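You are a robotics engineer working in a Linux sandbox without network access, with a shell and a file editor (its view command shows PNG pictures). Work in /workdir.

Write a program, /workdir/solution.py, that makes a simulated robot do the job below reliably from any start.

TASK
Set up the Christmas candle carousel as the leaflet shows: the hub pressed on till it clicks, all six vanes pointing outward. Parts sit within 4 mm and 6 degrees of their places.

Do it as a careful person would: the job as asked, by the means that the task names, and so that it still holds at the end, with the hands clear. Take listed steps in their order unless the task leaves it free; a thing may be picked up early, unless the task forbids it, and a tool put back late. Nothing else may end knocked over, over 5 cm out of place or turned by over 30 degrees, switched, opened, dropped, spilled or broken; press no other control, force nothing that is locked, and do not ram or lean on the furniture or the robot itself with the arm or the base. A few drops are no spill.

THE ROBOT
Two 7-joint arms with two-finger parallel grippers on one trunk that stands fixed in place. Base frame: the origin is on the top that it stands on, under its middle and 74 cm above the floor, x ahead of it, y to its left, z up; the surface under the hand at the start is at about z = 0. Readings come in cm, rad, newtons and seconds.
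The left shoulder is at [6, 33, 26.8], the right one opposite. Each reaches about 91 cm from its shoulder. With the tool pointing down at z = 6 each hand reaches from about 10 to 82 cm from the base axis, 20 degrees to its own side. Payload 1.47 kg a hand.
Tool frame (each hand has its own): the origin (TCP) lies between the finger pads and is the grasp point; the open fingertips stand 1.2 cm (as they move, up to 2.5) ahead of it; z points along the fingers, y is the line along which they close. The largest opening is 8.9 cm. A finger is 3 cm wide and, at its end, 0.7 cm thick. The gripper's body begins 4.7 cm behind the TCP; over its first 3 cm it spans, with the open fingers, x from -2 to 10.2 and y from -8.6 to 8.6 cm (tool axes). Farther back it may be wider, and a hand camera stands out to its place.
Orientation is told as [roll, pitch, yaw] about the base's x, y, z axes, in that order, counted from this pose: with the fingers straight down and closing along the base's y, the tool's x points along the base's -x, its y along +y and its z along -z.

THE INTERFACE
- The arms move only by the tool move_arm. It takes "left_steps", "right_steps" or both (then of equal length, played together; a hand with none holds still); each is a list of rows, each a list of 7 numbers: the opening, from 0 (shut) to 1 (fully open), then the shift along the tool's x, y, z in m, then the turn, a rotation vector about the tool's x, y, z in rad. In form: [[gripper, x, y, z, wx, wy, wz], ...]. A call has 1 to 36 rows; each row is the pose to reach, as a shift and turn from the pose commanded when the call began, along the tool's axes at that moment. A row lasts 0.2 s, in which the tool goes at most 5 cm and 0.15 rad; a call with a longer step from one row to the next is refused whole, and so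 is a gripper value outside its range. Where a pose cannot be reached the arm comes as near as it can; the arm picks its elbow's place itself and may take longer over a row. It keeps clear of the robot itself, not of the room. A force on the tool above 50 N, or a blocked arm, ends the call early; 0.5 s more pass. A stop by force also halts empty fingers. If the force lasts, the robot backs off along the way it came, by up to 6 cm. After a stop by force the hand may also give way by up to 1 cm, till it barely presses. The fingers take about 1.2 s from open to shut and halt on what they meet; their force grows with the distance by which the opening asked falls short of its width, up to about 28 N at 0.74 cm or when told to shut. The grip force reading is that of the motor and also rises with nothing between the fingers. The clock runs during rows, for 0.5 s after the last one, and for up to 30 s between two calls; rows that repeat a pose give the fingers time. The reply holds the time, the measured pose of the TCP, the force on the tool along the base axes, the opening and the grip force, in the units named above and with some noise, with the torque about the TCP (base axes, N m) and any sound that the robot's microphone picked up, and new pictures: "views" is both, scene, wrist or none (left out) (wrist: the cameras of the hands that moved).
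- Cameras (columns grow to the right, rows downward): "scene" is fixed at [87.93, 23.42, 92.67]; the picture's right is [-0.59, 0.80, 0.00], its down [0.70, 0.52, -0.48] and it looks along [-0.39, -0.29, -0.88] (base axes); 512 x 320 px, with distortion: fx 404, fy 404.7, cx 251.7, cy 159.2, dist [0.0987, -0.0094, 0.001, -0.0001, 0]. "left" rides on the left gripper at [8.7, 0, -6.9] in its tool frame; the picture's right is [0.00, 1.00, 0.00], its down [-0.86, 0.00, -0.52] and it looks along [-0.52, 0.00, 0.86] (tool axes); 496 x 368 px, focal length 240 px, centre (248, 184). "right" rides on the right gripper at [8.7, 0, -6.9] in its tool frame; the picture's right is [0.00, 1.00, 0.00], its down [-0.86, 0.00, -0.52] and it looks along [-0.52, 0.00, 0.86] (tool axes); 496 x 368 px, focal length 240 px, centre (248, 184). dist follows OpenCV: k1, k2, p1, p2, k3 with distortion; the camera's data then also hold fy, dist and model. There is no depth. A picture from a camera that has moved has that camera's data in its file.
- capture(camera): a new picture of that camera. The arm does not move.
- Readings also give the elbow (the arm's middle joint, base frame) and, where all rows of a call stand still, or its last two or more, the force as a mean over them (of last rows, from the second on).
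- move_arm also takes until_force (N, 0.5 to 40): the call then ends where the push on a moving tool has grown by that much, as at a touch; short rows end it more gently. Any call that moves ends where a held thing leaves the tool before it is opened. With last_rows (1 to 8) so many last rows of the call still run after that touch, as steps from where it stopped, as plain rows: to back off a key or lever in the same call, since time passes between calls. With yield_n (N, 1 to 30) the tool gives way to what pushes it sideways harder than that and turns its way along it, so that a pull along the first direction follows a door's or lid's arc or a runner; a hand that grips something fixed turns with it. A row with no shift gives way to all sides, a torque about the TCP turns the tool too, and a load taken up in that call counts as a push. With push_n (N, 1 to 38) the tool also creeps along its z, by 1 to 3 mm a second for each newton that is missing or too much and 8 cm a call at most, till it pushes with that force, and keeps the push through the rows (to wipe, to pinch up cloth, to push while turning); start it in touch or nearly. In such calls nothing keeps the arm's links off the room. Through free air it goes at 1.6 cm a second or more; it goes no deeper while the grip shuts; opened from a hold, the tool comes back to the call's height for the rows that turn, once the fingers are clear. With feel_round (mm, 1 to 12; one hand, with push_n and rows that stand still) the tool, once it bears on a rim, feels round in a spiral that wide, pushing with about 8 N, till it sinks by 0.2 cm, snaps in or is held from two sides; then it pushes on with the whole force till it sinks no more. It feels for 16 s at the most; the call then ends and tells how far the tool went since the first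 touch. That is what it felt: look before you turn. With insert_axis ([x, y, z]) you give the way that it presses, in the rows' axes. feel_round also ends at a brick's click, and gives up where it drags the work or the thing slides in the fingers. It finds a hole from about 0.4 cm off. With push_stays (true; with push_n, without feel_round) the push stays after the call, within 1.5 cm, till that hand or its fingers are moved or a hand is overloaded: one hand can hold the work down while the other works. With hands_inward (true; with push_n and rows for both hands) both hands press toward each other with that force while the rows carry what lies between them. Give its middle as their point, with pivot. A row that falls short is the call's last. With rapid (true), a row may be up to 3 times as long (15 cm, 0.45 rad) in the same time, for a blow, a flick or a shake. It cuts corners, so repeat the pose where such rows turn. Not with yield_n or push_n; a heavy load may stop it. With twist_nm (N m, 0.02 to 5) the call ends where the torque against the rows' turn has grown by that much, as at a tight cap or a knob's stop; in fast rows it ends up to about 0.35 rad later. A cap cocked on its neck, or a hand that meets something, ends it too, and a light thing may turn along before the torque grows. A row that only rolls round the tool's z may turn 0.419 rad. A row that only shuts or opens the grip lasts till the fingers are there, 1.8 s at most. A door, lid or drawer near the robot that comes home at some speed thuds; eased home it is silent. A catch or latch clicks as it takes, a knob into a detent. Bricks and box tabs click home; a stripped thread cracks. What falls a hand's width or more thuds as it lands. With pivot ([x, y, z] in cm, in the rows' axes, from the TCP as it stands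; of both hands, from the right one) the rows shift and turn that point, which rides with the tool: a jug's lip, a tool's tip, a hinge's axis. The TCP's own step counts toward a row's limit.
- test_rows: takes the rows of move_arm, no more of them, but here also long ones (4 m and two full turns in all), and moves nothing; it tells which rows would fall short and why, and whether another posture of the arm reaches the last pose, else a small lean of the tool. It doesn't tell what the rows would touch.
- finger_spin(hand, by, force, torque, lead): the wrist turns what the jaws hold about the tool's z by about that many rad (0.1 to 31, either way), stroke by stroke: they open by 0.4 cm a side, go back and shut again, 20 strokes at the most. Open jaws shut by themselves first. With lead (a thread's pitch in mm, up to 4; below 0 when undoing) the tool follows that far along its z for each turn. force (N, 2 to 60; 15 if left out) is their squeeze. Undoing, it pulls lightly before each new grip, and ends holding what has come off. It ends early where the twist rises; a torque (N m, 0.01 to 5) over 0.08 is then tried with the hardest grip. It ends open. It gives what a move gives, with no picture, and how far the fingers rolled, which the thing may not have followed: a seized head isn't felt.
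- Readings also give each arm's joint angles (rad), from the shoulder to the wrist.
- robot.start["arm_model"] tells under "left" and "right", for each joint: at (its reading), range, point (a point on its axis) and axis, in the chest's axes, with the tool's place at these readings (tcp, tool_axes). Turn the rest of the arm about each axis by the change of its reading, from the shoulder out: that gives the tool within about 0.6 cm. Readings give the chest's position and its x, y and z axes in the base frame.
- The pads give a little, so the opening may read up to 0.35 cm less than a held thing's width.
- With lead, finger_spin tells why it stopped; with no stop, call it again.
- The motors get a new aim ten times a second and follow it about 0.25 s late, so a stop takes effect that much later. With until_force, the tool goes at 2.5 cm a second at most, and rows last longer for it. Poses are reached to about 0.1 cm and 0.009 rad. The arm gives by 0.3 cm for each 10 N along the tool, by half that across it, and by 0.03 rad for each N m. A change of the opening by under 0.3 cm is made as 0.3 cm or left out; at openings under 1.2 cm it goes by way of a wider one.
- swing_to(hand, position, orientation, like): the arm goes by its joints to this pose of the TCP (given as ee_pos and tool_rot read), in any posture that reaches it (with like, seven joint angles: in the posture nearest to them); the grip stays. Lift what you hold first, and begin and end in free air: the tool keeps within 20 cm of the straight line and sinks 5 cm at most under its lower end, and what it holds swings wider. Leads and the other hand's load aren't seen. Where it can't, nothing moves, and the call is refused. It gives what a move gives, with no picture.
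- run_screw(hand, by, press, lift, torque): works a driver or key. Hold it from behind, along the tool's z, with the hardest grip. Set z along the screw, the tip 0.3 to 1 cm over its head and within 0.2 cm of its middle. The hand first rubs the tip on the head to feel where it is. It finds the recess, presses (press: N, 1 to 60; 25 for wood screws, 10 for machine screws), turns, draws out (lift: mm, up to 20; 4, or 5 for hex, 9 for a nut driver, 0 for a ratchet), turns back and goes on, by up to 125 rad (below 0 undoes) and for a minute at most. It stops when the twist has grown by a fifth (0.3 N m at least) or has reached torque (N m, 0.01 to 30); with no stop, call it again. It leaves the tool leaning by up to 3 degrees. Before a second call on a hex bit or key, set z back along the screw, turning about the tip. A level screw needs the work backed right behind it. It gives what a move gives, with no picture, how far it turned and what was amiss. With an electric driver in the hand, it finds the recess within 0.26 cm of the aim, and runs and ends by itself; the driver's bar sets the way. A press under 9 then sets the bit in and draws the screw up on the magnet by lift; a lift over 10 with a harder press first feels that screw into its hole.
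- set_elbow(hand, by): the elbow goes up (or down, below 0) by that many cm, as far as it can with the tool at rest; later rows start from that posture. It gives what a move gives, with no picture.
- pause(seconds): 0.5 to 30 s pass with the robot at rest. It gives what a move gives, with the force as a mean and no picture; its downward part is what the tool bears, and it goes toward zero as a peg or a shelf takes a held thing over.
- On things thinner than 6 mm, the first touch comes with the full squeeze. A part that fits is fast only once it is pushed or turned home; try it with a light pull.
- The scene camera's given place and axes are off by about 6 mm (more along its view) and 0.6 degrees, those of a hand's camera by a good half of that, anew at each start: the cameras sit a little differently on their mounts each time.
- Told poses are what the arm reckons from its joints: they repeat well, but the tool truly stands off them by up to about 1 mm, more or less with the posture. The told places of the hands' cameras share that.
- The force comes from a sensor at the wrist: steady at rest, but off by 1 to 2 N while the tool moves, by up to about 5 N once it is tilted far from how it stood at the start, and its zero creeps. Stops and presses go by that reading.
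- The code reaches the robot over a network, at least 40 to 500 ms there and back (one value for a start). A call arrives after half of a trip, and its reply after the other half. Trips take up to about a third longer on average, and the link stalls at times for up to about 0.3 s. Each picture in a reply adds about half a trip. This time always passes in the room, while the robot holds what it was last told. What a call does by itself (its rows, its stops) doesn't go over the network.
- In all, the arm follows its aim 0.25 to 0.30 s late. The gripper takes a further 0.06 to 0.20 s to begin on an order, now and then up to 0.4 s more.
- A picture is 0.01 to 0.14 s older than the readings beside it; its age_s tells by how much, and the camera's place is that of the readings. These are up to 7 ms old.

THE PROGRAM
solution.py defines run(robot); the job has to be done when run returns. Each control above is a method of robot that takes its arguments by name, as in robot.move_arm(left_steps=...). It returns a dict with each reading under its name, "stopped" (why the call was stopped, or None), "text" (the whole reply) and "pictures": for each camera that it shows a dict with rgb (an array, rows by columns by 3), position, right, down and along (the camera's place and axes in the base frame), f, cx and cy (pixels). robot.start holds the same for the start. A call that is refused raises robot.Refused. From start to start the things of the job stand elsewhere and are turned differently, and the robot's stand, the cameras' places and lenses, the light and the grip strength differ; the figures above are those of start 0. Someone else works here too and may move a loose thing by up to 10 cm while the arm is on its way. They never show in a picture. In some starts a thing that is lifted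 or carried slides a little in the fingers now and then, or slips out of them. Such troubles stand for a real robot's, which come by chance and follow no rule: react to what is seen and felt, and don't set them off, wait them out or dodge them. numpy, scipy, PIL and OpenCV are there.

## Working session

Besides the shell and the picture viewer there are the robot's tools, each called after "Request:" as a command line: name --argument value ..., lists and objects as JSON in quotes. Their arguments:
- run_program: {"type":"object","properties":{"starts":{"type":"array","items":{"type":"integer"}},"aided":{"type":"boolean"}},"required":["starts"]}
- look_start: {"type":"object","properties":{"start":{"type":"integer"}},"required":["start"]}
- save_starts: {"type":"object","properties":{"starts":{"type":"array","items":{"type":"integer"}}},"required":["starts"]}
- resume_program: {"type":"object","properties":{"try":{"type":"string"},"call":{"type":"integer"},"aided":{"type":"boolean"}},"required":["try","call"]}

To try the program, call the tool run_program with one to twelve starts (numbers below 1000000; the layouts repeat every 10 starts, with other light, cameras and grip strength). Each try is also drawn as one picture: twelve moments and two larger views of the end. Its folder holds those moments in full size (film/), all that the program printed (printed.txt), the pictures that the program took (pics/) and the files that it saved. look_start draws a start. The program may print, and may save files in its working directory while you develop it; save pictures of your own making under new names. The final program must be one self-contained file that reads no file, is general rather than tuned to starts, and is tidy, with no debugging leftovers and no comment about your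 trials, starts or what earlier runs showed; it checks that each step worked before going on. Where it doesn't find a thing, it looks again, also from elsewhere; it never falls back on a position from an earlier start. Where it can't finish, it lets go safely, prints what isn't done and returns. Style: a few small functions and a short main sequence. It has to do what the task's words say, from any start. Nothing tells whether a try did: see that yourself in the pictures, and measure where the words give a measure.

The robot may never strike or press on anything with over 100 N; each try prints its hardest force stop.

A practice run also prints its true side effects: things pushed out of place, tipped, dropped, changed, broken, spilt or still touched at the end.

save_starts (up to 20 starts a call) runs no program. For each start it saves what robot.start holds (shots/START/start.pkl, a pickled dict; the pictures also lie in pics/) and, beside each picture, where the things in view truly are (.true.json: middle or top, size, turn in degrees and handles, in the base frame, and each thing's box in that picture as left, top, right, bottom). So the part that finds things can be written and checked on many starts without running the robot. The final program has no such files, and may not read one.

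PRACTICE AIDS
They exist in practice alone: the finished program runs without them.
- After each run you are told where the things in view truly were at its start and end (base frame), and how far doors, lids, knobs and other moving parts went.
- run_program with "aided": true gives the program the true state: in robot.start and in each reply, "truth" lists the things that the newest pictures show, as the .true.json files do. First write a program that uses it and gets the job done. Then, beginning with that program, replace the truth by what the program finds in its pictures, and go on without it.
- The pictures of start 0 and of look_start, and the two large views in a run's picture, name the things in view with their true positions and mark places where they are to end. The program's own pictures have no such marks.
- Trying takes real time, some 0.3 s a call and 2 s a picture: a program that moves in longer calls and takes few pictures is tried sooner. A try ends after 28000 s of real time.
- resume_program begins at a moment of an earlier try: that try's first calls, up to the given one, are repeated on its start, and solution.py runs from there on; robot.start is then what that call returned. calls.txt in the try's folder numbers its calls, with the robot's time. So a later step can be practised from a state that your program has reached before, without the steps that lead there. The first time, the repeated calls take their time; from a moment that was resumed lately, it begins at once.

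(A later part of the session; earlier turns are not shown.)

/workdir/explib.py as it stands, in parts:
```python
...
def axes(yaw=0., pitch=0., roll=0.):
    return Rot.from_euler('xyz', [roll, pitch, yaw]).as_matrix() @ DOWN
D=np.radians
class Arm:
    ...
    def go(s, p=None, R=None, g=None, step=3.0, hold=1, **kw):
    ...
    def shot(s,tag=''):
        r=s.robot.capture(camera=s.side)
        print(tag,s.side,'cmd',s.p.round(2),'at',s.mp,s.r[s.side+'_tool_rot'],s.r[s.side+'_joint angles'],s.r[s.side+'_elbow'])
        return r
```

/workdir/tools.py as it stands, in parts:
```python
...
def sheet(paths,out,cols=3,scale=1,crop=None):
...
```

View /workdir/v/a.png

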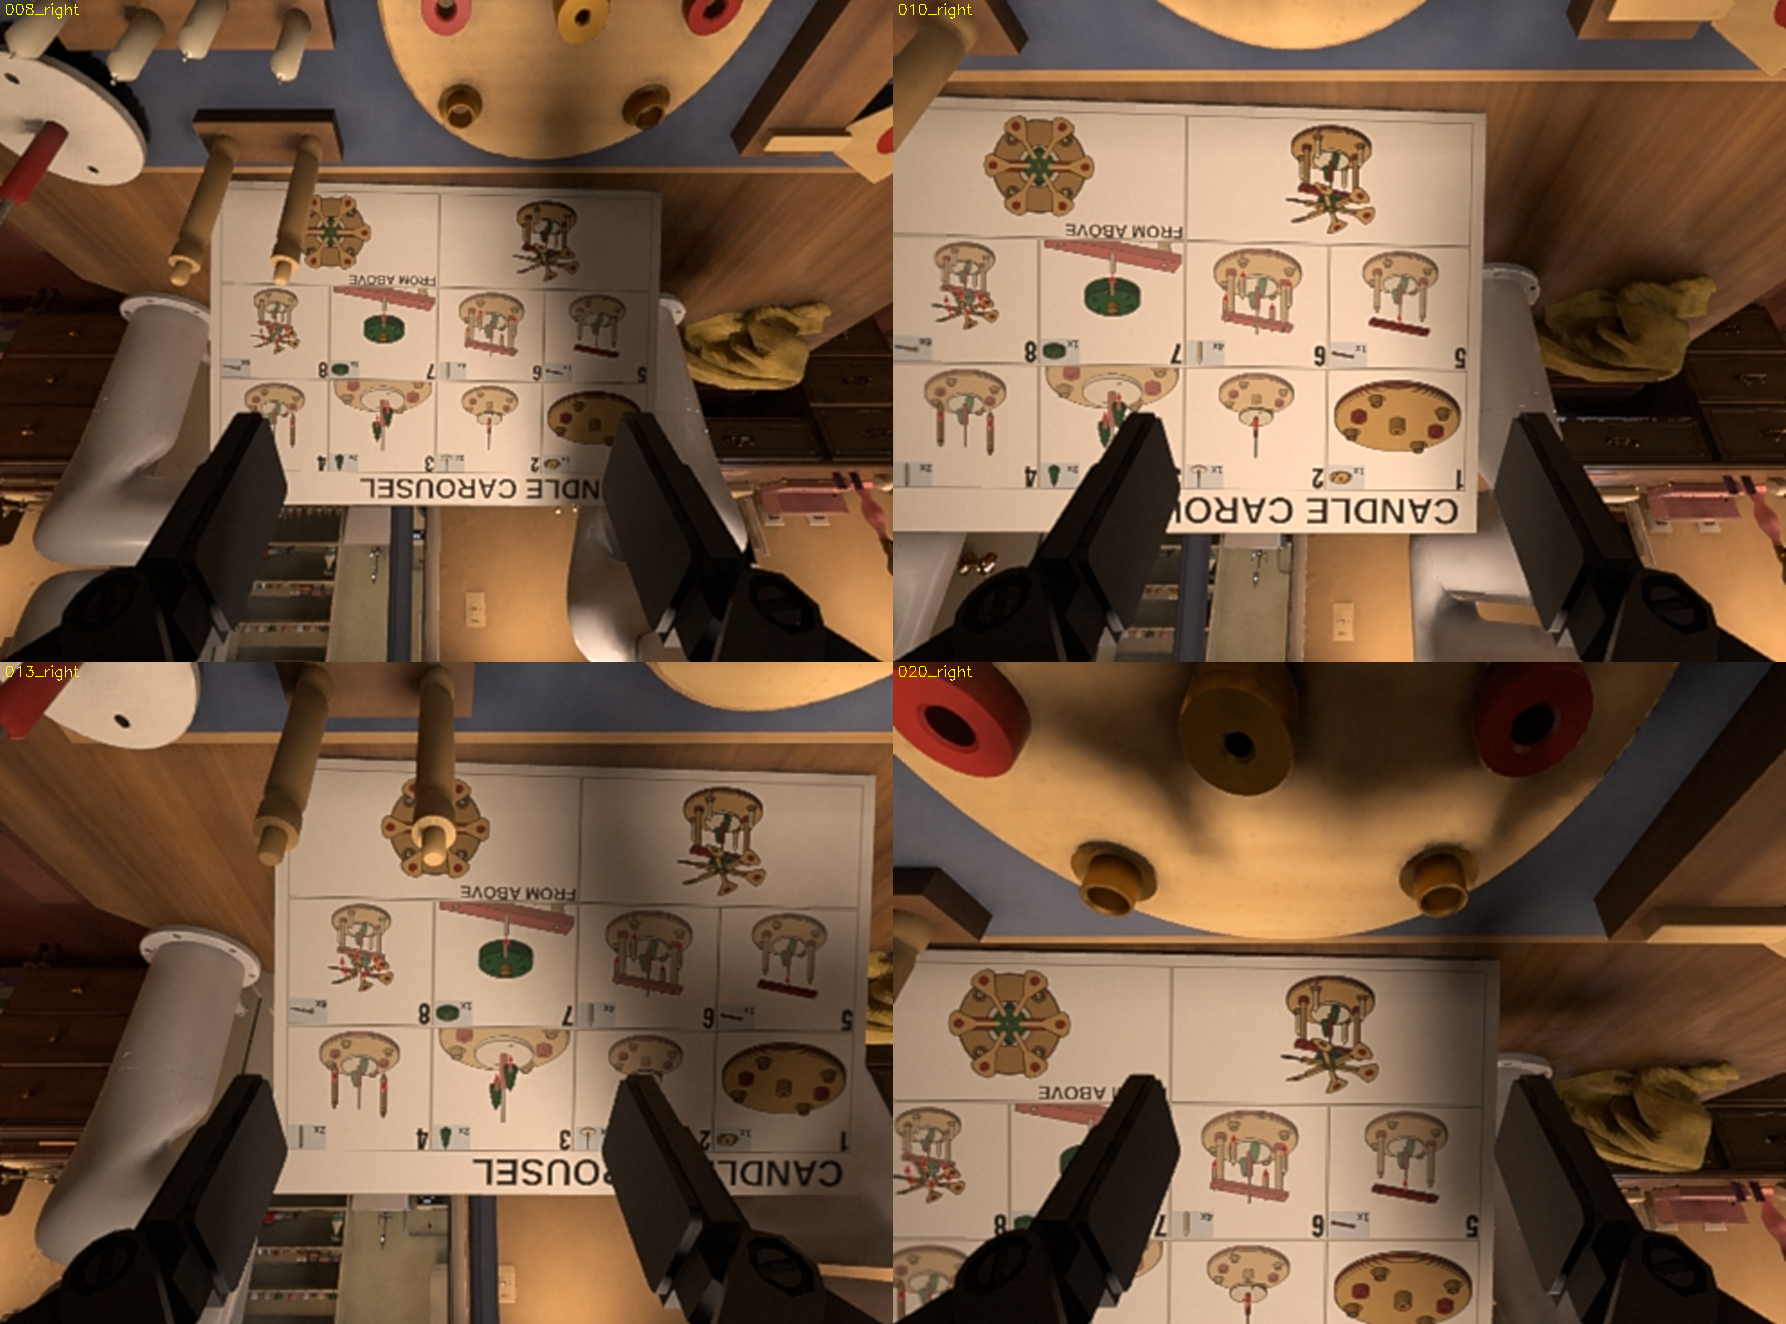

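```bash
cd /workdir; cat >> explib.py <<'EOF'
    def cam(s, target, dist, yaw, tilt, tag='', lift=None):
        """camera looks at target from dist; tilt = angle of view from straight down, toward yaw"""
        R=axes(D(yaw),D(31.2-tilt))
        along=R@np.array([-.518,0,.855]); c=np.array(target)-dist*along
        p=c-R@np.array([8.7,0,-6.9])
        if lift: s.go([s.p[0],s.p[1],max(lift,s.p[2])]); s.go([p[0],p[1],max(lift,p[2])],R)
        s.go(p,R); return s.shot(tag)
EOF
cat explib.py > solution.py; cat >> solution.py <<'EOF'
def run(robot):
    L,R=Arm(robot,'left'),Arm(robot,'right')
    L.go([42,30,32])
    R.go([45,-20,32])
    R.go(R=axes(D(-90))); R.go(R=axes(D(-179)))
    for t,d,tl in (((21.5,-10,20),16.5,69),((21.5,3,20),17,62),((24.3,2,12.5),20,45),((24.3,-12,12.5),16.5,69),((27.3,-16,4.5),15,60)):
        R.cam(t,d,-180,tl,'leaf')
    R.go([45,-20,30])
    R.cam((27.3,3,4.5),23,-180,28,'leaf',lift=30)
    R.cam((45.3,-14.5,2),22,-180,10,'base',lift=28)
    R.cam((45.3,-14.5,2),22,-180,65,'base')
    R.cam((48.3,-35,3),16,-180,5,'vane',lift=20)
    R.cam((58.3,-35,3),16,-180,70,'vane',lift=16)
    R.cam((58.3,-35,3),15,-90,60,'vane',lift=20)
    R.cam((48.3,-35,3),15,-90,31,'vane',lift=16)
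    R.go([45,-35,30])
    L.go([50,25,32]); L.go(R=axes(D(90))); L.go(R=axes(D(179)))
    L.cam((52,22,2),15,180,5,'hub',lift=30)
    L.cam((52,22,2),17,180,65,'hub')
    L.cam((60.8,15.5,2),17,180,31,'beam')
    L.cam((53.8,8,4),16,180,70,'tree')
    L.cam((36.8,8,9),22,180,60,'pillar',lift=22)
    L.go([55,30,32]);L.go(R=axes(D(225)));
    L.cam((39.3,21.7,8),22,250,80,'tt',lift=32)
    L.cam((39.3,21.7,15),17,250,70,'tt')
    L.cam((39.3,21.7,3),28,250,15,'tt',lift=32)
EOF
```

```text
(no output)
```

Request:
run_program --starts '[0]'

```text
start 0: the program ran to its end; ended at 127 s after 71 calls; force stops 1, the hardest at 60 N; side effects: carousel table is still touched; picture: runs/004_start0/film.png
truly, at the start (base frame, cm): white turntable middle [39.3, 21.7, 10.0], turned 90.0 degrees; wooden fir tree middle [53.8, 4.5, 4.3], turned 90.0 degrees; wooden fir tree middle [53.8, 11.5, 4.3], turned 90.0 degrees; turned pillar middle [36.8, 4.5, 8.7], turned 90.0 degrees; turned pillar middle [36.8, 11.0, 8.7], turned 90.0 degrees; red cross beam middle [60.8, 15.5, 1.7], turned 90.0 degrees; short ivory candle middle [45.3, 3.0, 4.6], turned 90.0 degrees; short ivory candle middle [46.5, 7.5, 4.6], turned 90.0 degrees; short ivory candle middle [45.3, 12.0, 4.6], turned 90.0 degrees; short ivory candle middle [46.5, 16.5, 4.6], turned 90.0 degrees; wooden vane middle [58.3, -35.1, 4.0], turned -90.0 degrees; wooden vane middle [48.3, -35.1, 4.0], turned -90.0 degrees; wooden vane middle [38.3, -35.1, 4.0], turned -90.0 degrees; wooden vane middle [58.3, -48.1, 4.0], turned -90.0 degrees; wooden vane middle [48.3, -48.1, 4.0], turned -90.0 degrees; wooden vane middle [38.3, -48.1, 4.0], turned -90.0 degrees
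truly, at the end (base frame, cm): white turntable middle [39.4, 21.6, 10.0], turned 90.0 degrees; wooden fir tree middle [53.8, 4.5, 4.3], turned 90.0 degrees; wooden fir tree middle [53.8, 11.5, 4.3], turned 90.0 degrees; turned pillar middle [36.8, 4.5, 8.7], turned 90.0 degrees; turned pillar middle [36.8, 11.0, 8.7], turned 90.0 degrees; red cross beam middle [60.8, 15.5, 1.7], turned 90.0 degrees; short ivory candle middle [45.3, 3.0, 4.6], turned 90.0 degrees; short ivory candle middle [46.5, 7.5, 4.6], turned 90.0 degrees; short ivory candle middle [45.3, 12.0, 4.6], turned 90.0 degrees; short ivory candle middle [46.5, 16.5, 4.6], turned 90.0 degrees; wooden vane middle [58.3, -35.1, 4.0], turned -90.0 degrees; wooden vane middle [48.3, -35.1, 4.0], turned -90.0 degrees; wooden vane middle [38.3, -35.1, 4.0], turned -90.0 degrees; wooden vane middle [58.3, -48.1, 4.0], turned -90.0 degrees; wooden vane middle [48.3, -48.1, 4.0], turned -90.0 degrees; wooden vane middle [38.3, -48.1, 4.0], turned -90.0 degrees
0, -0.588, 3.141] [0.513, 0.806, -0.346, 1.269, 0.356, 1.695, 0.131] [28.3, -22.51, 43.49]
vane right cmd [ 44.94 -35.     8.9 ] at [ 44.98 -34.99   8.89] [0.0, 0.457, 3.141] [0.302, -0.133, -0.513, 2.861, -0.574, -0.059, 0.358] [7.4, -35.3, 56.51]
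STOP stopped in row 9 (right hand): the arm was blocked (upper arm on something outside); the commanded pose is now the measured one
STOP stopped in row 2 (right hand): the arm was blocked (upper arm on something outside); the commanded pose is now the measured one
vane right cmd [ 61.49 -34.57  15.88] at [ 61.49 -34.57  15.88] [0.0, -0.555, -3.135] [0.202, 1.012, -0.552, 0.785, 0.358, 1.979, -0.202] [33.2, -30.23, 38.49]
STOP stopped in row 3 (right hand): the arm was blocked (upper arm on something outside); the commanded pose is now the measured one
vane right cmd [ 58.3  -32.96   8.64] at [ 58.33 -33.02   8.58] [-0.003, -0.501, -1.568] [0.585, 0.475, -0.454, 1.944, -0.38, 0.89, -1.148] [21.89, -25.22, 50.7]
vane right cmd [ 48.3  -35.95   8.92] at [ 48.33 -35.93   8.82] [-0.002, 0.002, -1.567] [0.419, 0.089, -0.487, 2.395, 0.068, 0.672, -1.695] [13.61, -32.31, 55.61]
hub left cmd [48.55 22.    6.91] at [48.6  22.01  6.5 ] [0.002, 0.441, -3.138] [0.175, 0.112, -0.058, 2.574, -1.199, 0.047, 1.312] [14.39, 31.8, 55.31]
hub left cmd [56.34 22.    8.29] at [56.33 22.    8.28] [0.005, -0.591, 3.14] [0.017, 0.833, 0.23, 1.262, -0.042, 1.641, 0.234] [31.1, 31.4, 42.7]
beam left cmd [60.88 15.5   9.64] at [60.86 15.47  9.59] [0.002, 0.002, 3.142] [0.11, 0.508, 0.23, 1.761, -0.143, 0.887, 0.401] [24.5, 29.81, 49.9]
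tree left cmd [57.73  8.    9.54] at [57.94  8.46  9.65] [0.003, -0.628, 3.138] [0.293, 1.312, 0.267, 0.363, -0.003, 2.056, 0.438] [33.88, 23.09, 29.4]
pillar left cmd [44.9   8.   18.14] at [44.88  8.61  8.77] [0.002, -0.454, -3.14] [0.169, 0.476, 0.335, 1.841, 0.068, 1.25, 0.468] [23.3, 28.29, 50.59]
tt left cmd [42.97 31.79 13.82] at [43.12 32.39  4.26] [0.071, -0.838, -1.972] [-0.305, 0.412, -0.037, 2.201, 0.7, 1.22, 0.37] [21.71, 38.19, 51.48]
tt left cmd [40.96 26.27 20.88] at [40.71 26.86 11.24] [0.058, -0.663, -1.955] [-0.178, 0.026, 0.017, 2.433, 0.667, 1.115, 0.611] [11.89, 34.0, 56.02]
STOP stopped in row 5 (left hand): the force on the tool passed its limit at 60 N (the readings are from after the stop); the commanded pose is now the measured one
tt left cmd [40.43 22.45 14.29] at [40.43 22.45 14.29] [0.096, 0.281, -1.904] [-0.265, -0.377, 0.705, 2.644, -0.072, 0.714, 1.689] [0.11, 27.91, 55.5]
```

```bash
cd /workdir; head -9 runs/004_start0/printed.txt | cut -c1-170; tail -22 runs/004_start0/calls.txt | cut -c1-200; python3 -c "
from tools import *
p=sorted(glob.glob('runs/004_start0/pics/*right.png'))[1:]
print(p)
ims=[cv2.imread(q)[::-1,::-1][100:] for q in p[:6]]
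sheet(ims,'v/a.png',2,1.7)
sheet(p[6:],'v/b.png',3,1.2,(0,0,496,300))
p=sorted(glob.glob('runs/004_start0/pics/*left.png'))[1:]
sheet(p[:6],'v/c.png',3,1.2,(0,0,496,300))"
```

```text
leaf right cmd [ 25.8  -10.    25.79] at [25.83 -9.99 25.79] [0.0, -0.658, 3.14] [0.941, -0.154, -0.346, 2.149, 0.311, 1.691, 0.564] [7.7, -33.68, 56.5]
leaf right cmd [25.5  3.  26.5] at [25.52  3.08 26.53] [0.003, -0.538, 3.139] [1.035, 0.047, -0.195, 1.897, 0.398, 1.58, 0.764] [10.19, -27.92, 55.79]
leaf right cmd [28.35  2.   22.01] at [28.32  2.03 22.04] [0.0, -0.244, 3.138] [1.058, -0.056, -0.154, 2.11, 0.195, 1.243, 0.831] [8.39, -30.29, 56.3]
leaf right cmd [ 28.6  -12.    18.29] at [ 28.59 -12.    18.36] [0.0, -0.657, 3.14] [0.855, -0.023, -0.342, 2.225, 0.3, 1.529, 0.412] [10.09, -30.91, 56.2]
leaf right cmd [ 29.34 -16.    10.14] at [ 29.34 -15.98  10.17] [0.004, -0.501, -3.142] [0.817, -0.038, -0.347, 2.47, 0.223, 1.169, 0.337] [9.9, -31.41, 56.3]
leaf right cmd [29.8   3.   17.42] at [29.87  2.97 17.4 ] [0.004, 0.056, -3.142] [1.011, -0.077, -0.005, 2.299, -0.063, 0.895, 1.044] [7.61, -30.5, 56.41]
base right cmd [ 43.51 -14.5   14.08] at [ 43.53 -14.46  14.1 ] [0.0, 0.368, -3.14] [0.742, -0.208, -0.262, 2.637, -0.546, 0.429, 0.941] [6.11, -34.71, 56.48]
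base right cmd [ 54.17 -14.5   10.4 ] at [ 54.21 -14.52  10.36] [0.0, -0.588, 3.141] [0.513, 0.806, -0.346, 1.269, 0.356, 1.695, 0.131] [28.3, -22.51, 43.49]
vane right cmd [ 44.94 -35.     8.9 ] at [ 44.98 -34.99   8.89] [0.0, 0.457, 3.141] [0.302, -0.133, -0.513, 2.861, -0.574, -0.059, 0.358] [7.4, -35.3, 56.51]
50 94.2 s move_arm
51 94.5 s capture
52 96.8 s move_arm
53 97.2 s capture
54 99.2 s move_arm
55 99.6 s capture
56 101.1 s move_arm
57 103.4 s move_arm
58 104.9 s move_arm
59 105.2 s capture
60 108.5 s move_arm
61 111.0 s move_arm
62 112.3 s move_arm
63 114.8 s move_arm
64 117.3 s move_arm
65 117.7 s capture
66 119.8 s move_arm
67 120.2 s capture
68 122.2 s move_arm
69 124.8 s move_arm
70 126.7 s move_arm
71 127.1 s capture
['runs/004_start0/pics/008_right.png', 'runs/004_start0/pics/010_right.png', 'runs/004_start0/pics/012_right.png', 'runs/004_start0/pics/015_right.png', 'runs/004_start0/pics/017_right.png', 'runs/004_start0/pics/024_right.png', 'runs/004_start0/pics/029_right.png', 'runs/004_start0/pics/032_right.png', 'runs/004_start0/pics/037_right.png', 'runs/004_start0/pics/042_right.png', 'runs/004_start0/pics/047_right.png', 'runs/004_start0/pics/052_right.png']
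```

View /workdir/v/a.png

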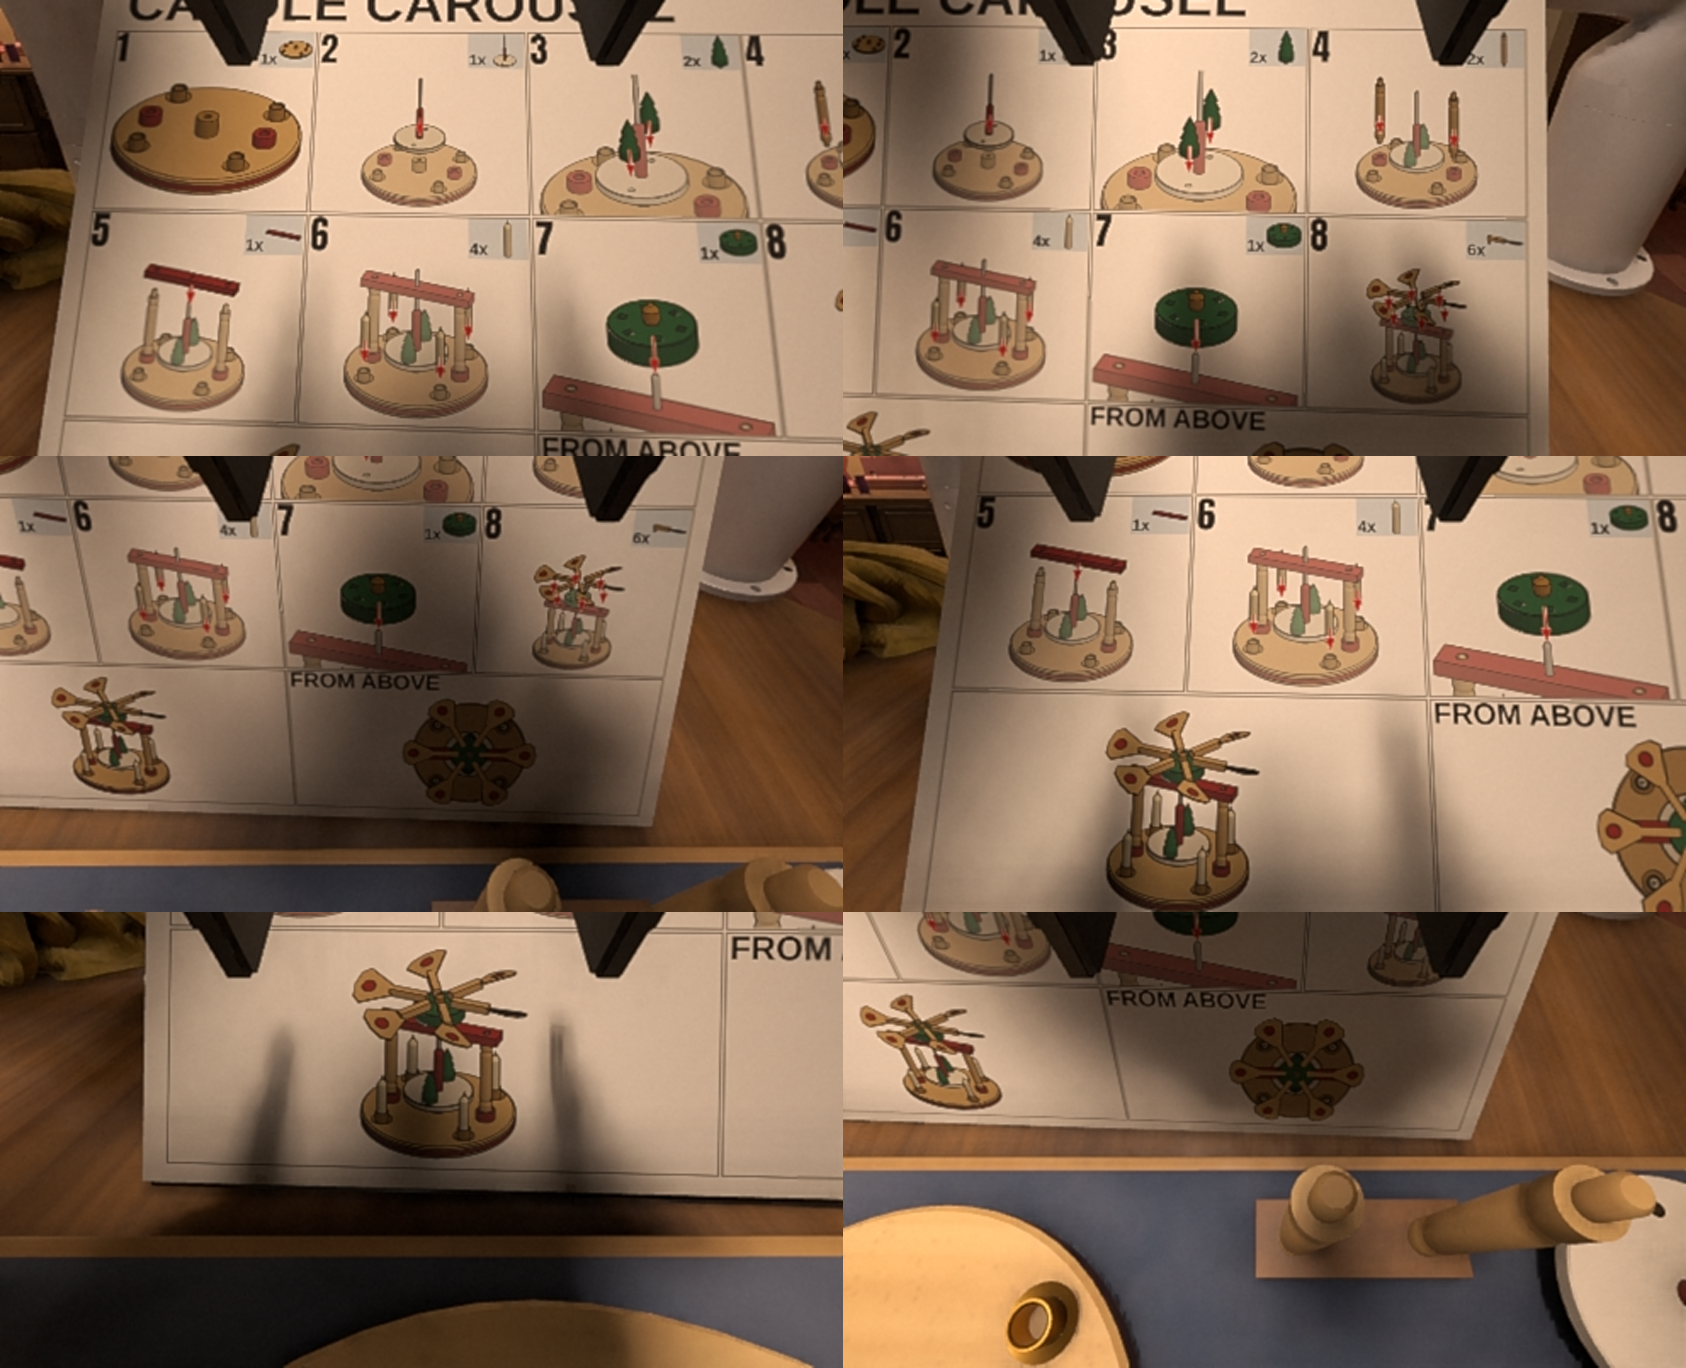

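View /workdir/v/b.png

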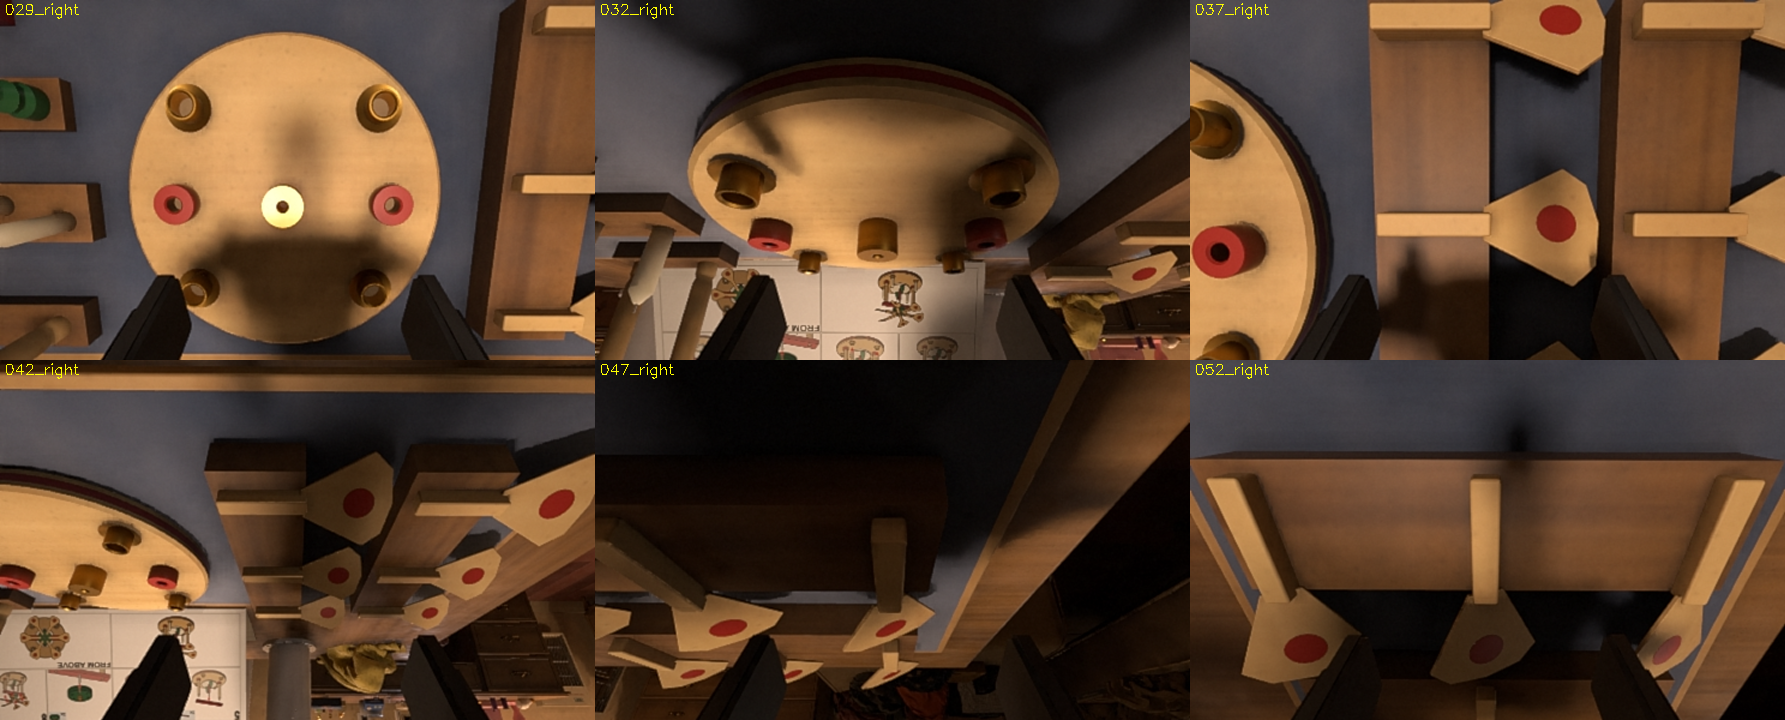

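View /workdir/v/c.png

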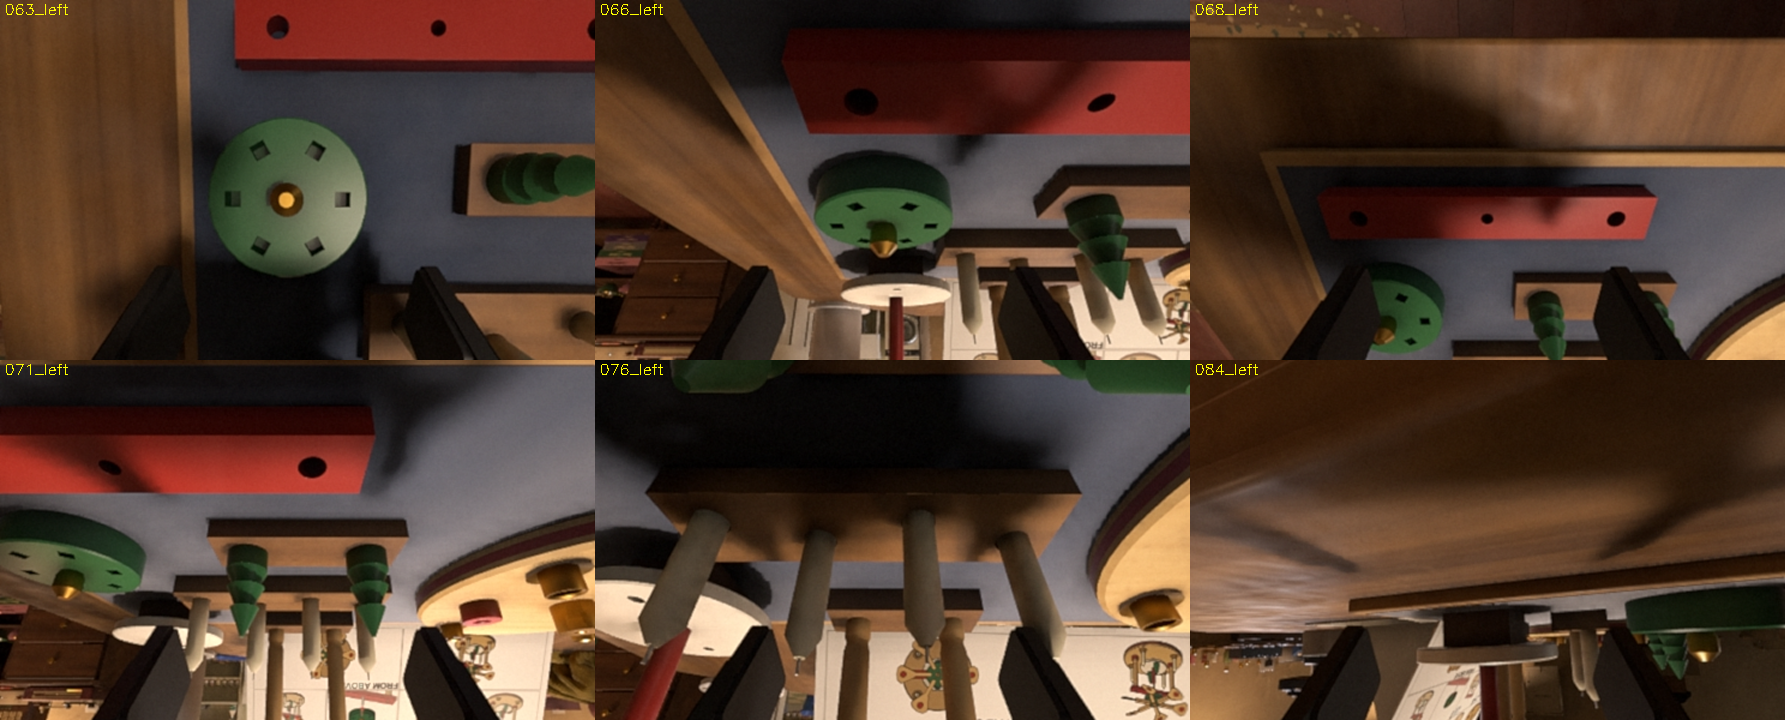

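```bash
cd /workdir; cat > explib.py <<'EOF'
import numpy as np, cv2
from scipy.spatial.transform import Rotation as Rot
DOWN = np.diag([-1., 1., -1.])
def axes(yaw=0., pitch=0., roll=0.):
    return Rot.from_euler('xyz', [roll, pitch, yaw]).as_matrix() @ DOWN
D=np.radians
class Arm:
    def __init__(s, robot, side):
        s.robot, s.side, s.gap = robot, side, 1.0
        s.read(robot.start)
    def read(s, r):
        s.r=r
        s.p=np.array(r[s.side+'_ee_pos'],float); a=r[s.side+'_tool_rot']; s.R=axes(a[2],a[1],a[0])
    def say(s,tag=''):
        r=s.r;k=s.side+'_'
        print(tag,s.side,s.p,r[k+'tool_rot'],'F',r[k+'contact_force'],'T',r[k+'wrist_torque'],'gap',r[k+'finger_gap'],r[k+'grip_force'],'el',r[k+'elbow'],'j7',r[k+'joint angles'][6])
    def go(s, p=None, R=None, g=None, step=3.0, hold=1, **kw):
        p = s.p if p is None else np.array(p,float); R = s.R if R is None else R
        if g is not None: s.gap=g
        while True:
            d = s.R.T@(p-s.p); w = Rot.from_matrix(s.R.T@R).as_rotvec()
            n = max(1,int(np.ceil(max(np.linalg.norm(d)/step, np.linalg.norm(w)/0.14))))
            m = min(n,36-hold)
            rows=[[s.gap,*(d*k/n/100),*(w*k/n)] for k in range(1,m+1)]
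            rows+= [rows[-1]]*hold
            r=s.robot.move_arm(**{s.side+'_steps':[[float(x) for x in q] for q in rows]},**kw)
            s.read(r)
            if r['stopped']:
                print('STOP',r['stopped'])
                if 'until_force' not in kw: raise RuntimeError
                return r
            if m==n:
                if np.linalg.norm(s.p-p)>0.6 and 'push_n' not in kw: print('SHORT',p,r['text'][:300]); raise RuntimeError
                return r
    def grip(s,g):
        s.gap=g; s.read(s.robot.move_arm(**{s.side+'_steps':[[g,0,0,0,0,0,0]]*2}))
    def shot(s,tag=''):
        r=s.robot.capture(camera=s.side); s.say(tag)
        return r
    def cam(s, target, dist, yaw, tilt, tag='', lift=None):
        """camera looks at target from dist; tilt = angle of view from straight down, toward yaw"""
        R=axes(D(yaw),D(31.2-tilt))
        along=R@np.array([-.518,0,.855]); c=np.array(target)-dist*along
        p=c-R@np.array([8.7,0,-6.9])
        if lift: s.go([s.p[0],s.p[1],max(lift,s.p[2])]); s.go([p[0],p[1],max(lift,p[2])],R)
        s.go(p,R); return s.shot(tag)
EOF
cat explib.py > solution.py; cat >> solution.py <<'EOF'
def run(robot):
    L,R=Arm(robot,'left'),Arm(robot,'right')
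    B=(45.3,-14.5,2)
    L.go([45,25,30],axes(D(90))); L.go(R=axes(D(180)))
    R.go([45,-20,26],axes(D(-60)))
    for yaw,tilt in ((-60,15),(-120,31),(-180,15),(-180,55),(-240,31),(-300,15)):
        R.cam(B,24,yaw,tilt,'cal')
    R.go([45,-40,26],axes(D(-270)))
    L.go([48,0,26],axes(D(90)))
    for yaw,tilt in ((90,15),(135,31),(180,15),(270,45),(270,15)):
        L.cam(B,26,yaw,tilt,'cal')
    L.go([48,0,26],axes(D(180)))
    R.cam((48,-8,14),19,-270,75,'obs')
    for tag,xy,z,foot,op in (('tt',(39.3,21.7),16.5,1.3,.5),('pillar',(36.8,4.5),13.5,1.4,.45),('tree',(53.8,4.5),5.5,1.4,.5),('candle',(45.3,3.0),6.8,1.0,.4),('hub',(52,22),3.3,.4,1),('beam',(60.8,15.5),3.2,1.0,.6)):
        Rg=axes(D(90 if tag=='beam' else 180))
        h=max(24,z+10)
        L.go([*xy,h],Rg,g=op); L.shot(tag+' above')
        L.go([*xy,z+3]); L.go([*xy,z],step=.3,until_force=8); L.shot(tag+' at')
        L.grip(0); L.say('grip'); p0=L.p.copy()
        L.go([*xy,z+3],step=.3); L.say('lift')
        L.go([*xy,z+9]); L.shot('held')
        if tag=='tt': L.go([49,18,z+9])
        L.go([48,-8 if tag!='beam' else 0,z-foot+(10 if tag in('tt','pillar') else 15)]); R.shot(tag+' shown')
        if tag=='tt': L.go([49,18,z+9])
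        L.go([*xy,z+9]); L.go([*p0[:2],z+3],Rg);L.go([*p0[:2],z+3],Rg)
        L.go(p0,step=.1,until_force=5); L.say('back'); L.grip(op); L.go([*xy,h])
    L.go([48,15,26],axes(D(180)))
    R.go([50,-32,22],axes(D(-180)));R.go([48.3,-31.7,12],axes(D(-90)),g=.4); R.shot('vane above')
    R.go([48.3,-31.7,5.6],step=.2,until_force=6); R.shot('vane at'); R.grip(0); R.say('grip');p0=R.p.copy()
    R.go([48.3,-31.7,9],step=.3); R.shot('vane held'); R.go([48.3,-31.7,18]); R.go([48,-20,18],axes(D(-180)))
    L.cam((50,-20,15),17,270,85,'vane shown')
    R.go([48,-20,18],axes(D(-90))); L.shot('vane end')
    R.go([48.3,-31.7,18]); R.go([*p0[:2],9]); R.go([*p0[:2],9]); R.go(p0,step=.1,until_force=5); R.say('back'); R.grip(.4); R.go([48.3,-31.7,18])
EOF
```

```text
(no output)
```

Request:
run_program --starts '[0]' --aided true

```text
start 0: the program ran to its end; ended at 331 s after 155 calls; force stops 0; side effects: none; picture: runs/005_start0/film.png
truly, at the start (base frame, cm): white turntable middle [39.3, 21.7, 10.0], turned 90.0 degrees; wooden fir tree middle [53.8, 4.5, 4.3], turned 90.0 degrees; wooden fir tree middle [53.8, 11.5, 4.3], turned 90.0 degrees; turned pillar middle [36.8, 4.5, 8.7], turned 90.0 degrees; turned pillar middle [36.8, 11.0, 8.7], turned 90.0 degrees; red cross beam middle [60.8, 15.5, 1.7], turned 90.0 degrees; short ivory candle middle [45.3, 3.0, 4.6], turned 90.0 degrees; short ivory candle middle [46.5, 7.5, 4.6], turned 90.0 degrees; short ivory candle middle [45.3, 12.0, 4.6], turned 90.0 degrees; short ivory candle middle [46.5, 16.5, 4.6], turned 90.0 degrees; wooden vane middle [58.3, -35.1, 4.0], turned -90.0 degrees; wooden vane middle [48.3, -35.1, 4.0], turned -90.0 degrees; wooden vane middle [38.3, -35.1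, 4.0], turned -90.0 degrees; wooden vane middle [58.3, -48.1, 4.0], turned -90.0 degrees; wooden vane middle [48.3, -48.1, 4.0], turned -90.0 degrees; wooden vane middle [38.3, -48.1, 4.0], turned -90.0 degrees
truly, at the end (base frame, cm): white turntable middle [39.3, 21.6, 10.0], turned 89.0 degrees; wooden fir tree middle [53.8, 4.5, 4.3], turned 90.0 degrees; wooden fir tree middle [53.8, 11.5, 4.3], turned 90.0 degrees; turned pillar middle [36.8, 4.5, 8.7], turned 90.0 degrees; turned pillar middle [36.8, 11.0, 8.7], turned 90.0 degrees; red cross beam middle [60.9, 15.5, 1.7], turned 90.0 degrees; short ivory candle middle [45.3, 3.0, 4.6], turned 90.0 degrees; short ivory candle middle [46.5, 7.5, 4.6], turned 90.0 degrees; short ivory candle middle [45.3, 12.0, 4.6], turned 90.0 degrees; short ivory candle middle [46.5, 16.5, 4.6], turned 90.0 degrees; wooden vane middle [58.3, -35.1, 4.0], turned -90.0 degrees; wooden vane middle [48.3, -35.1, 4.0], turned -90.0 degrees; wooden vane middle [38.3, -35.1, 4.0], turned -90.0 degrees; wooden vane middle [58.3, -48.1, 4.0], turned -90.0 degrees; wooden vane middle [48.3, -48.1, 4.0], turned -90.0 degrees; wooden vane middle [38.3, -48.1, 4.0], turned -90.0 degrees
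41] j7 2.112
back left [52.01 21.83  3.37] [0.001, 0.0, 3.133] F [-0.5, 0.3, 2.3] T [-0.06, 0.09, -0.03] gap 7.55 27.6 el [19.39, 25.8, 52.4] j7 0.056
beam above left [60.89 15.49 23.97] [0.005, -0.003, 1.574] F [0.2, -0.2, -0.3] T [0.02, 0.02, 0.0] gap 5.28 0.0 el [19.89, 26.3, 52.2] j7 -1.33
beam at left [60.83 15.42  3.26] [0.005, -0.002, 1.576] F [-0.7, 0.3, 1.7] T [0.0, -0.01, 0.0] gap 5.28 0.1 el [25.1, 23.49, 47.59] j7 -1.384
grip left [60.84 15.39  3.53] [0.0, 0.0, 1.576] F [-3.0, 0.6, 6.7] T [0.18, 0.1, 0.07] gap 2.8 27.6 el [25.01, 23.49, 47.7] j7 -1.384
lift left [60.8  15.5   5.84] [0.0, 0.0, 1.576] F [0.3, -0.4, -0.8] T [0.05, 0.04, 0.0] gap 2.8 28.2 el [24.11, 23.99, 48.69] j7 -1.375
held left [60.81 15.5  12.29] [0.0, 0.0, 1.576] F [0.3, -0.2, -0.8] T [0.03, 0.04, 0.0] gap 2.8 28.2 el [22.01, 25.19, 50.6] j7 -1.349
beam shown right [ 47.96 -15.28  19.94] [0.007, -0.764, 1.561] F [-0.3, -0.2, -0.2] T [0.06, -0.04, -0.03] gap 8.88 0.0 el [14.9, -57.29, 41.41] j7 2.112
back left [60.89 15.42  3.52] [-0.006, -0.002, 1.566] F [0.2, -0.5, 1.4] T [0.01, 0.07, 0.0] gap 2.8 28.3 el [24.89, 23.58, 47.81] j7 -1.391
vane above right [ 48.31 -31.69  11.98] [0.0, -0.002, -1.569] F [-0.1, 0.0, -0.1] T [0.01, -0.01, 0.0] gap 3.52 0.1 el [16.6, -59.9, 34.09] j7 -0.67
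STOP stopped in row 33 (right hand): the force on the tool changed by as much as was asked; the commanded pose now lies on the row's line, as far along as the tool got
vane at right [ 48.31 -31.68   6.05] [0.0, -0.002, -1.571] F [-0.4, 0.0, 0.7] T [0.02, 0.02, 0.01] gap 3.47 0.0 el [16.8, -60.19, 32.09] j7 -0.653
grip right [ 48.3  -31.67   6.12] [0.0, 0.0, -1.571] F [-0.6, 0.3, 1.7] T [0.02, 0.02, 0.02] gap 1.2 27.6 el [16.8, -60.19, 32.09] j7 -0.654
vane held right [ 48.29 -31.72   8.9 ] [0.0, 0.0, -1.571] F [0.0, 0.2, -0.3] T [-0.03, 0.01, -0.01] gap 1.2 28.0 el [16.51, -60.01, 33.41] j7 -0.663
vane shown left [ 49.9  -13.78  19.35] [0.002, -0.937, -1.578] F [-2.1, 1.5, 0.5] T [-0.09, -0.19, 0.25] gap 5.36 0.0 el [17.8, 23.0, 52.3] j7 1.185
vane end left [ 49.9  -13.78  19.35] [0.002, -0.937, -1.578] F [-2.1, 1.5, 0.5] T [-0.09, -0.19, 0.25] gap 5.36 0.0 el [17.8, 23.0, 52.3] j7 1.185
STOP stopped in row 22 (right hand): the force on the tool changed by as much as was asked; the commanded pose now lies on the row's line, as far along as the tool got
back right [ 48.28 -31.64   7.2 ] [0.0, 0.002, -1.576] F [-0.1, -0.4, -0.3] T [0.02, 0.03, 0.01] gap 1.2 27.9 el [16.69, -60.21, 32.6] j7 -0.653
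```

```bash
cd /workdir; grep -v '^cal' runs/005_start0/printed.txt | head -48 | sed -E 's/ el \[.*//; s/ T \[[^]]*\]//' | cut -c1-140; python3 -c "
from tools import *
p=sorted(glob.glob('runs/005_start0/pics/*right.png'))[1:]
q=sorted(glob.glob('runs/005_start0/pics/*left.png'))[1:]
print([os.path.basename(x)[:3] for x in p]);print([os.path.basename(x)[:3] for x in q])
sheet([cv2.imread(x)[::-1,::-1] for x in p[7:13]+q[-2:]],'v/a.png',4,1.5,(100,90,400,368))"
```

```text
obs right [ 47.96 -15.28  19.94] [0.007, -0.764, 1.561] F [-0.3, -0.2, -0.2] gap 8.88 0.0
tt above left [39.21 21.76 26.47] [-0.002, 0.0, -3.14] F [0.0, 0.0, -0.2] gap 4.48 0.1
tt at left [39.35 21.64 16.46] [-0.002, -0.002, -3.14] F [-0.1, 0.1, -0.3] gap 4.48 0.0
grip left [39.35 21.64 16.46] [-0.002, 0.0, -3.14] F [-0.1, 0.2, -0.3] gap 0.61 27.3
lift left [39.3  21.72 19.47] [-0.002, 0.0, -3.14] F [-0.2, 0.1, -1.1] gap 0.61 27.2
held left [39.3  21.7  25.52] [-0.002, 0.0, -3.14] F [-0.1, 0.1, -0.9] gap 0.61 26.9
tt shown right [ 47.96 -15.28  19.94] [0.007, -0.764, 1.561] F [-0.3, -0.2, -0.2] gap 8.88 0.0
back left [39.33 21.63 16.45] [0.003, 0.003, 3.135] F [0.1, -0.2, 0.3] gap 0.61 27.3
pillar above left [36.78  4.47 23.93] [-0.002, -0.002, -3.14] F [0.0, 0.3, -0.4] gap 4.0 0.0
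pillar at left [36.83  4.53 13.53] [-0.002, -0.002, -3.14] F [-0.1, -0.1, -0.2] gap 4.0 0.1
grip left [36.83  4.52 13.54] [-0.002, -0.002, -3.14] F [-0.1, 0.2, -0.3] gap 1.79 27.4
lift left [36.78  4.51 16.48] [-0.002, -0.002, -3.14] F [-0.1, 0.0, -0.5] gap 1.79 27.8
held left [36.8   4.53 22.56] [-0.002, -0.004, -3.14] F [-0.1, 0.1, -0.6] gap 1.79 28.0
pillar shown right [ 47.96 -15.28  19.94] [0.007, -0.764, 1.561] F [-0.3, -0.2, -0.2] gap 8.88 0.0
back left [36.83  4.58 13.54] [0.002, 0.002, -3.14] F [0.1, 0.2, 0.8] gap 1.79 27.8
tree above left [53.82  4.4  24.02] [0.002, 0.0, -3.14] F [-0.1, 0.1, -0.4] gap 4.45 0.0
tree at left [53.75  4.5   5.44] [0.002, 0.002, -3.14] F [-0.2, 0.0, -0.5] gap 4.45 0.0
grip left [53.76  4.5   5.47] [0.002, 0.002, -3.14] F [0.0, 0.0, -0.4] gap 2.4 27.9
lift left [53.8   4.45  8.5 ] [0.002, 0.002, -3.14] F [0.0, 0.1, -0.5] gap 2.4 27.5
held left [53.8   4.52 14.56] [0.002, 0.002, -3.14] F [0.0, 0.2, -0.5] gap 2.4 28.0
tree shown right [ 47.96 -15.28  19.94] [0.007, -0.764, 1.561] F [-0.3, -0.2, -0.2] gap 8.88 0.0
back left [53.78  4.53  5.48] [0.0, 0.002, -3.142] F [0.3, 0.0, 0.4] gap 2.4 28.0
candle above left [45.32  3.   24.01] [0.007, -0.002, 3.14] F [0.0, 0.1, -0.4] gap 3.55 0.1
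candle at left [45.32  2.99  6.86] [0.007, -0.002, 3.141] F [-0.1, 0.0, -0.4] gap 3.55 0.1
grip left [45.32  2.99  6.88] [0.007, -0.002, 3.141] F [-0.1, 0.0, -0.4] gap 1.41 27.8
lift left [45.3   2.97  9.78] [0.007, -0.002, 3.14] F [0.0, -0.1, -0.5] gap 1.41 28.0
held left [45.24  3.02 15.78] [0.007, -0.002, 3.141] F [0.0, 0.0, -0.5] gap 1.41 28.5
candle shown right [ 47.96 -15.28  19.94] [0.007, -0.764, 1.561] F [-0.3, -0.2, -0.2] gap 8.88 0.0
back left [45.34  2.97  6.94] [0.0, 0.003, 3.141] F [0.0, -0.1, -0.3] gap 1.41 27.9
hub above left [52.02 22.06 23.9 ] [0.003, -0.004, -3.136] F [0.0, -0.2, -0.4] gap 8.88 0.2
hub at left [51.95 21.99  3.3 ] [0.003, -0.004, -3.136] F [0.0, -0.1, -0.2] gap 8.88 0.1
grip left [51.99 21.87  3.34] [0.002, 0.0, 3.138] F [-0.2, -0.1, 3.4] gap 7.55 27.5
lift left [51.99 22.09  6.25] [0.004, -0.002, 3.138] F [0.1, -0.3, -0.9] gap 7.55 27.6
held left [51.98 22.   12.35] [0.002, -0.002, 3.138] F [-0.1, 0.0, -0.7] gap 7.55 26.7
hub shown right [ 47.96 -15.28  19.94] [0.007, -0.764, 1.561] F [-0.3, -0.2, -0.2] gap 8.88 0.0
back left [52.01 21.83  3.37] [0.001, 0.0, 3.133] F [-0.5, 0.3, 2.3] gap 7.55 27.6
beam above left [60.89 15.49 23.97] [0.005, -0.003, 1.574] F [0.2, -0.2, -0.3] gap 5.28 0.0
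beam at left [60.83 15.42  3.26] [0.005, -0.002, 1.576] F [-0.7, 0.3, 1.7] gap 5.28 0.1
grip left [60.84 15.39  3.53] [0.0, 0.0, 1.576] F [-3.0, 0.6, 6.7] gap 2.8 27.6
lift left [60.8  15.5   5.84] [0.0, 0.0, 1.576] F [0.3, -0.4, -0.8] gap 2.8 28.2
held left [60.81 15.5  12.29] [0.0, 0.0, 1.576] F [0.3, -0.2, -0.8] gap 2.8 28.2
beam shown right [ 47.96 -15.28  19.94] [0.007, -0.764, 1.561] F [-0.3, -0.2, -0.2] gap 8.88 0.0
back left [60.89 15.42  3.52] [-0.006, -0.002, 1.566] F [0.2, -0.5, 1.4] gap 2.8 28.3
vane above right [ 48.31 -31.69  11.98] [0.0, -0.002, -1.569] F [-0.1, 0.0, -0.1] gap 3.52 0.1
STOP stopped in row 33 (right hand): the force on the tool changed by as much as was asked; the commanded pose now lies on the row's line, a
vane at right [ 48.31 -31.68   6.05] [0.0, -0.002, -1.571] F [-0.4, 0.0, 0.7] gap 3.47 0.0
grip right [ 48.3  -31.67   6.12] [0.0, 0.0, -1.571] F [-0.6, 0.3, 1.7] gap 1.2 27.6
vane held right [ 48.29 -31.72   8.9 ] [0.0, 0.0, -1.571] F [0.0, 0.2, -0.3] gap 1.2 28.0
['006', '009', '011', '014', '016', '019', '038', '054', '077', '098', '119', '139', '158', '170', '173', '176']
['024', '027', '029', '032', '034', '041', '045', '050', '066', '070', '075', '087', '091', '096', '108', '112', '116', '128', '132', '136', '148', '152', '156', '180', '183']
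```

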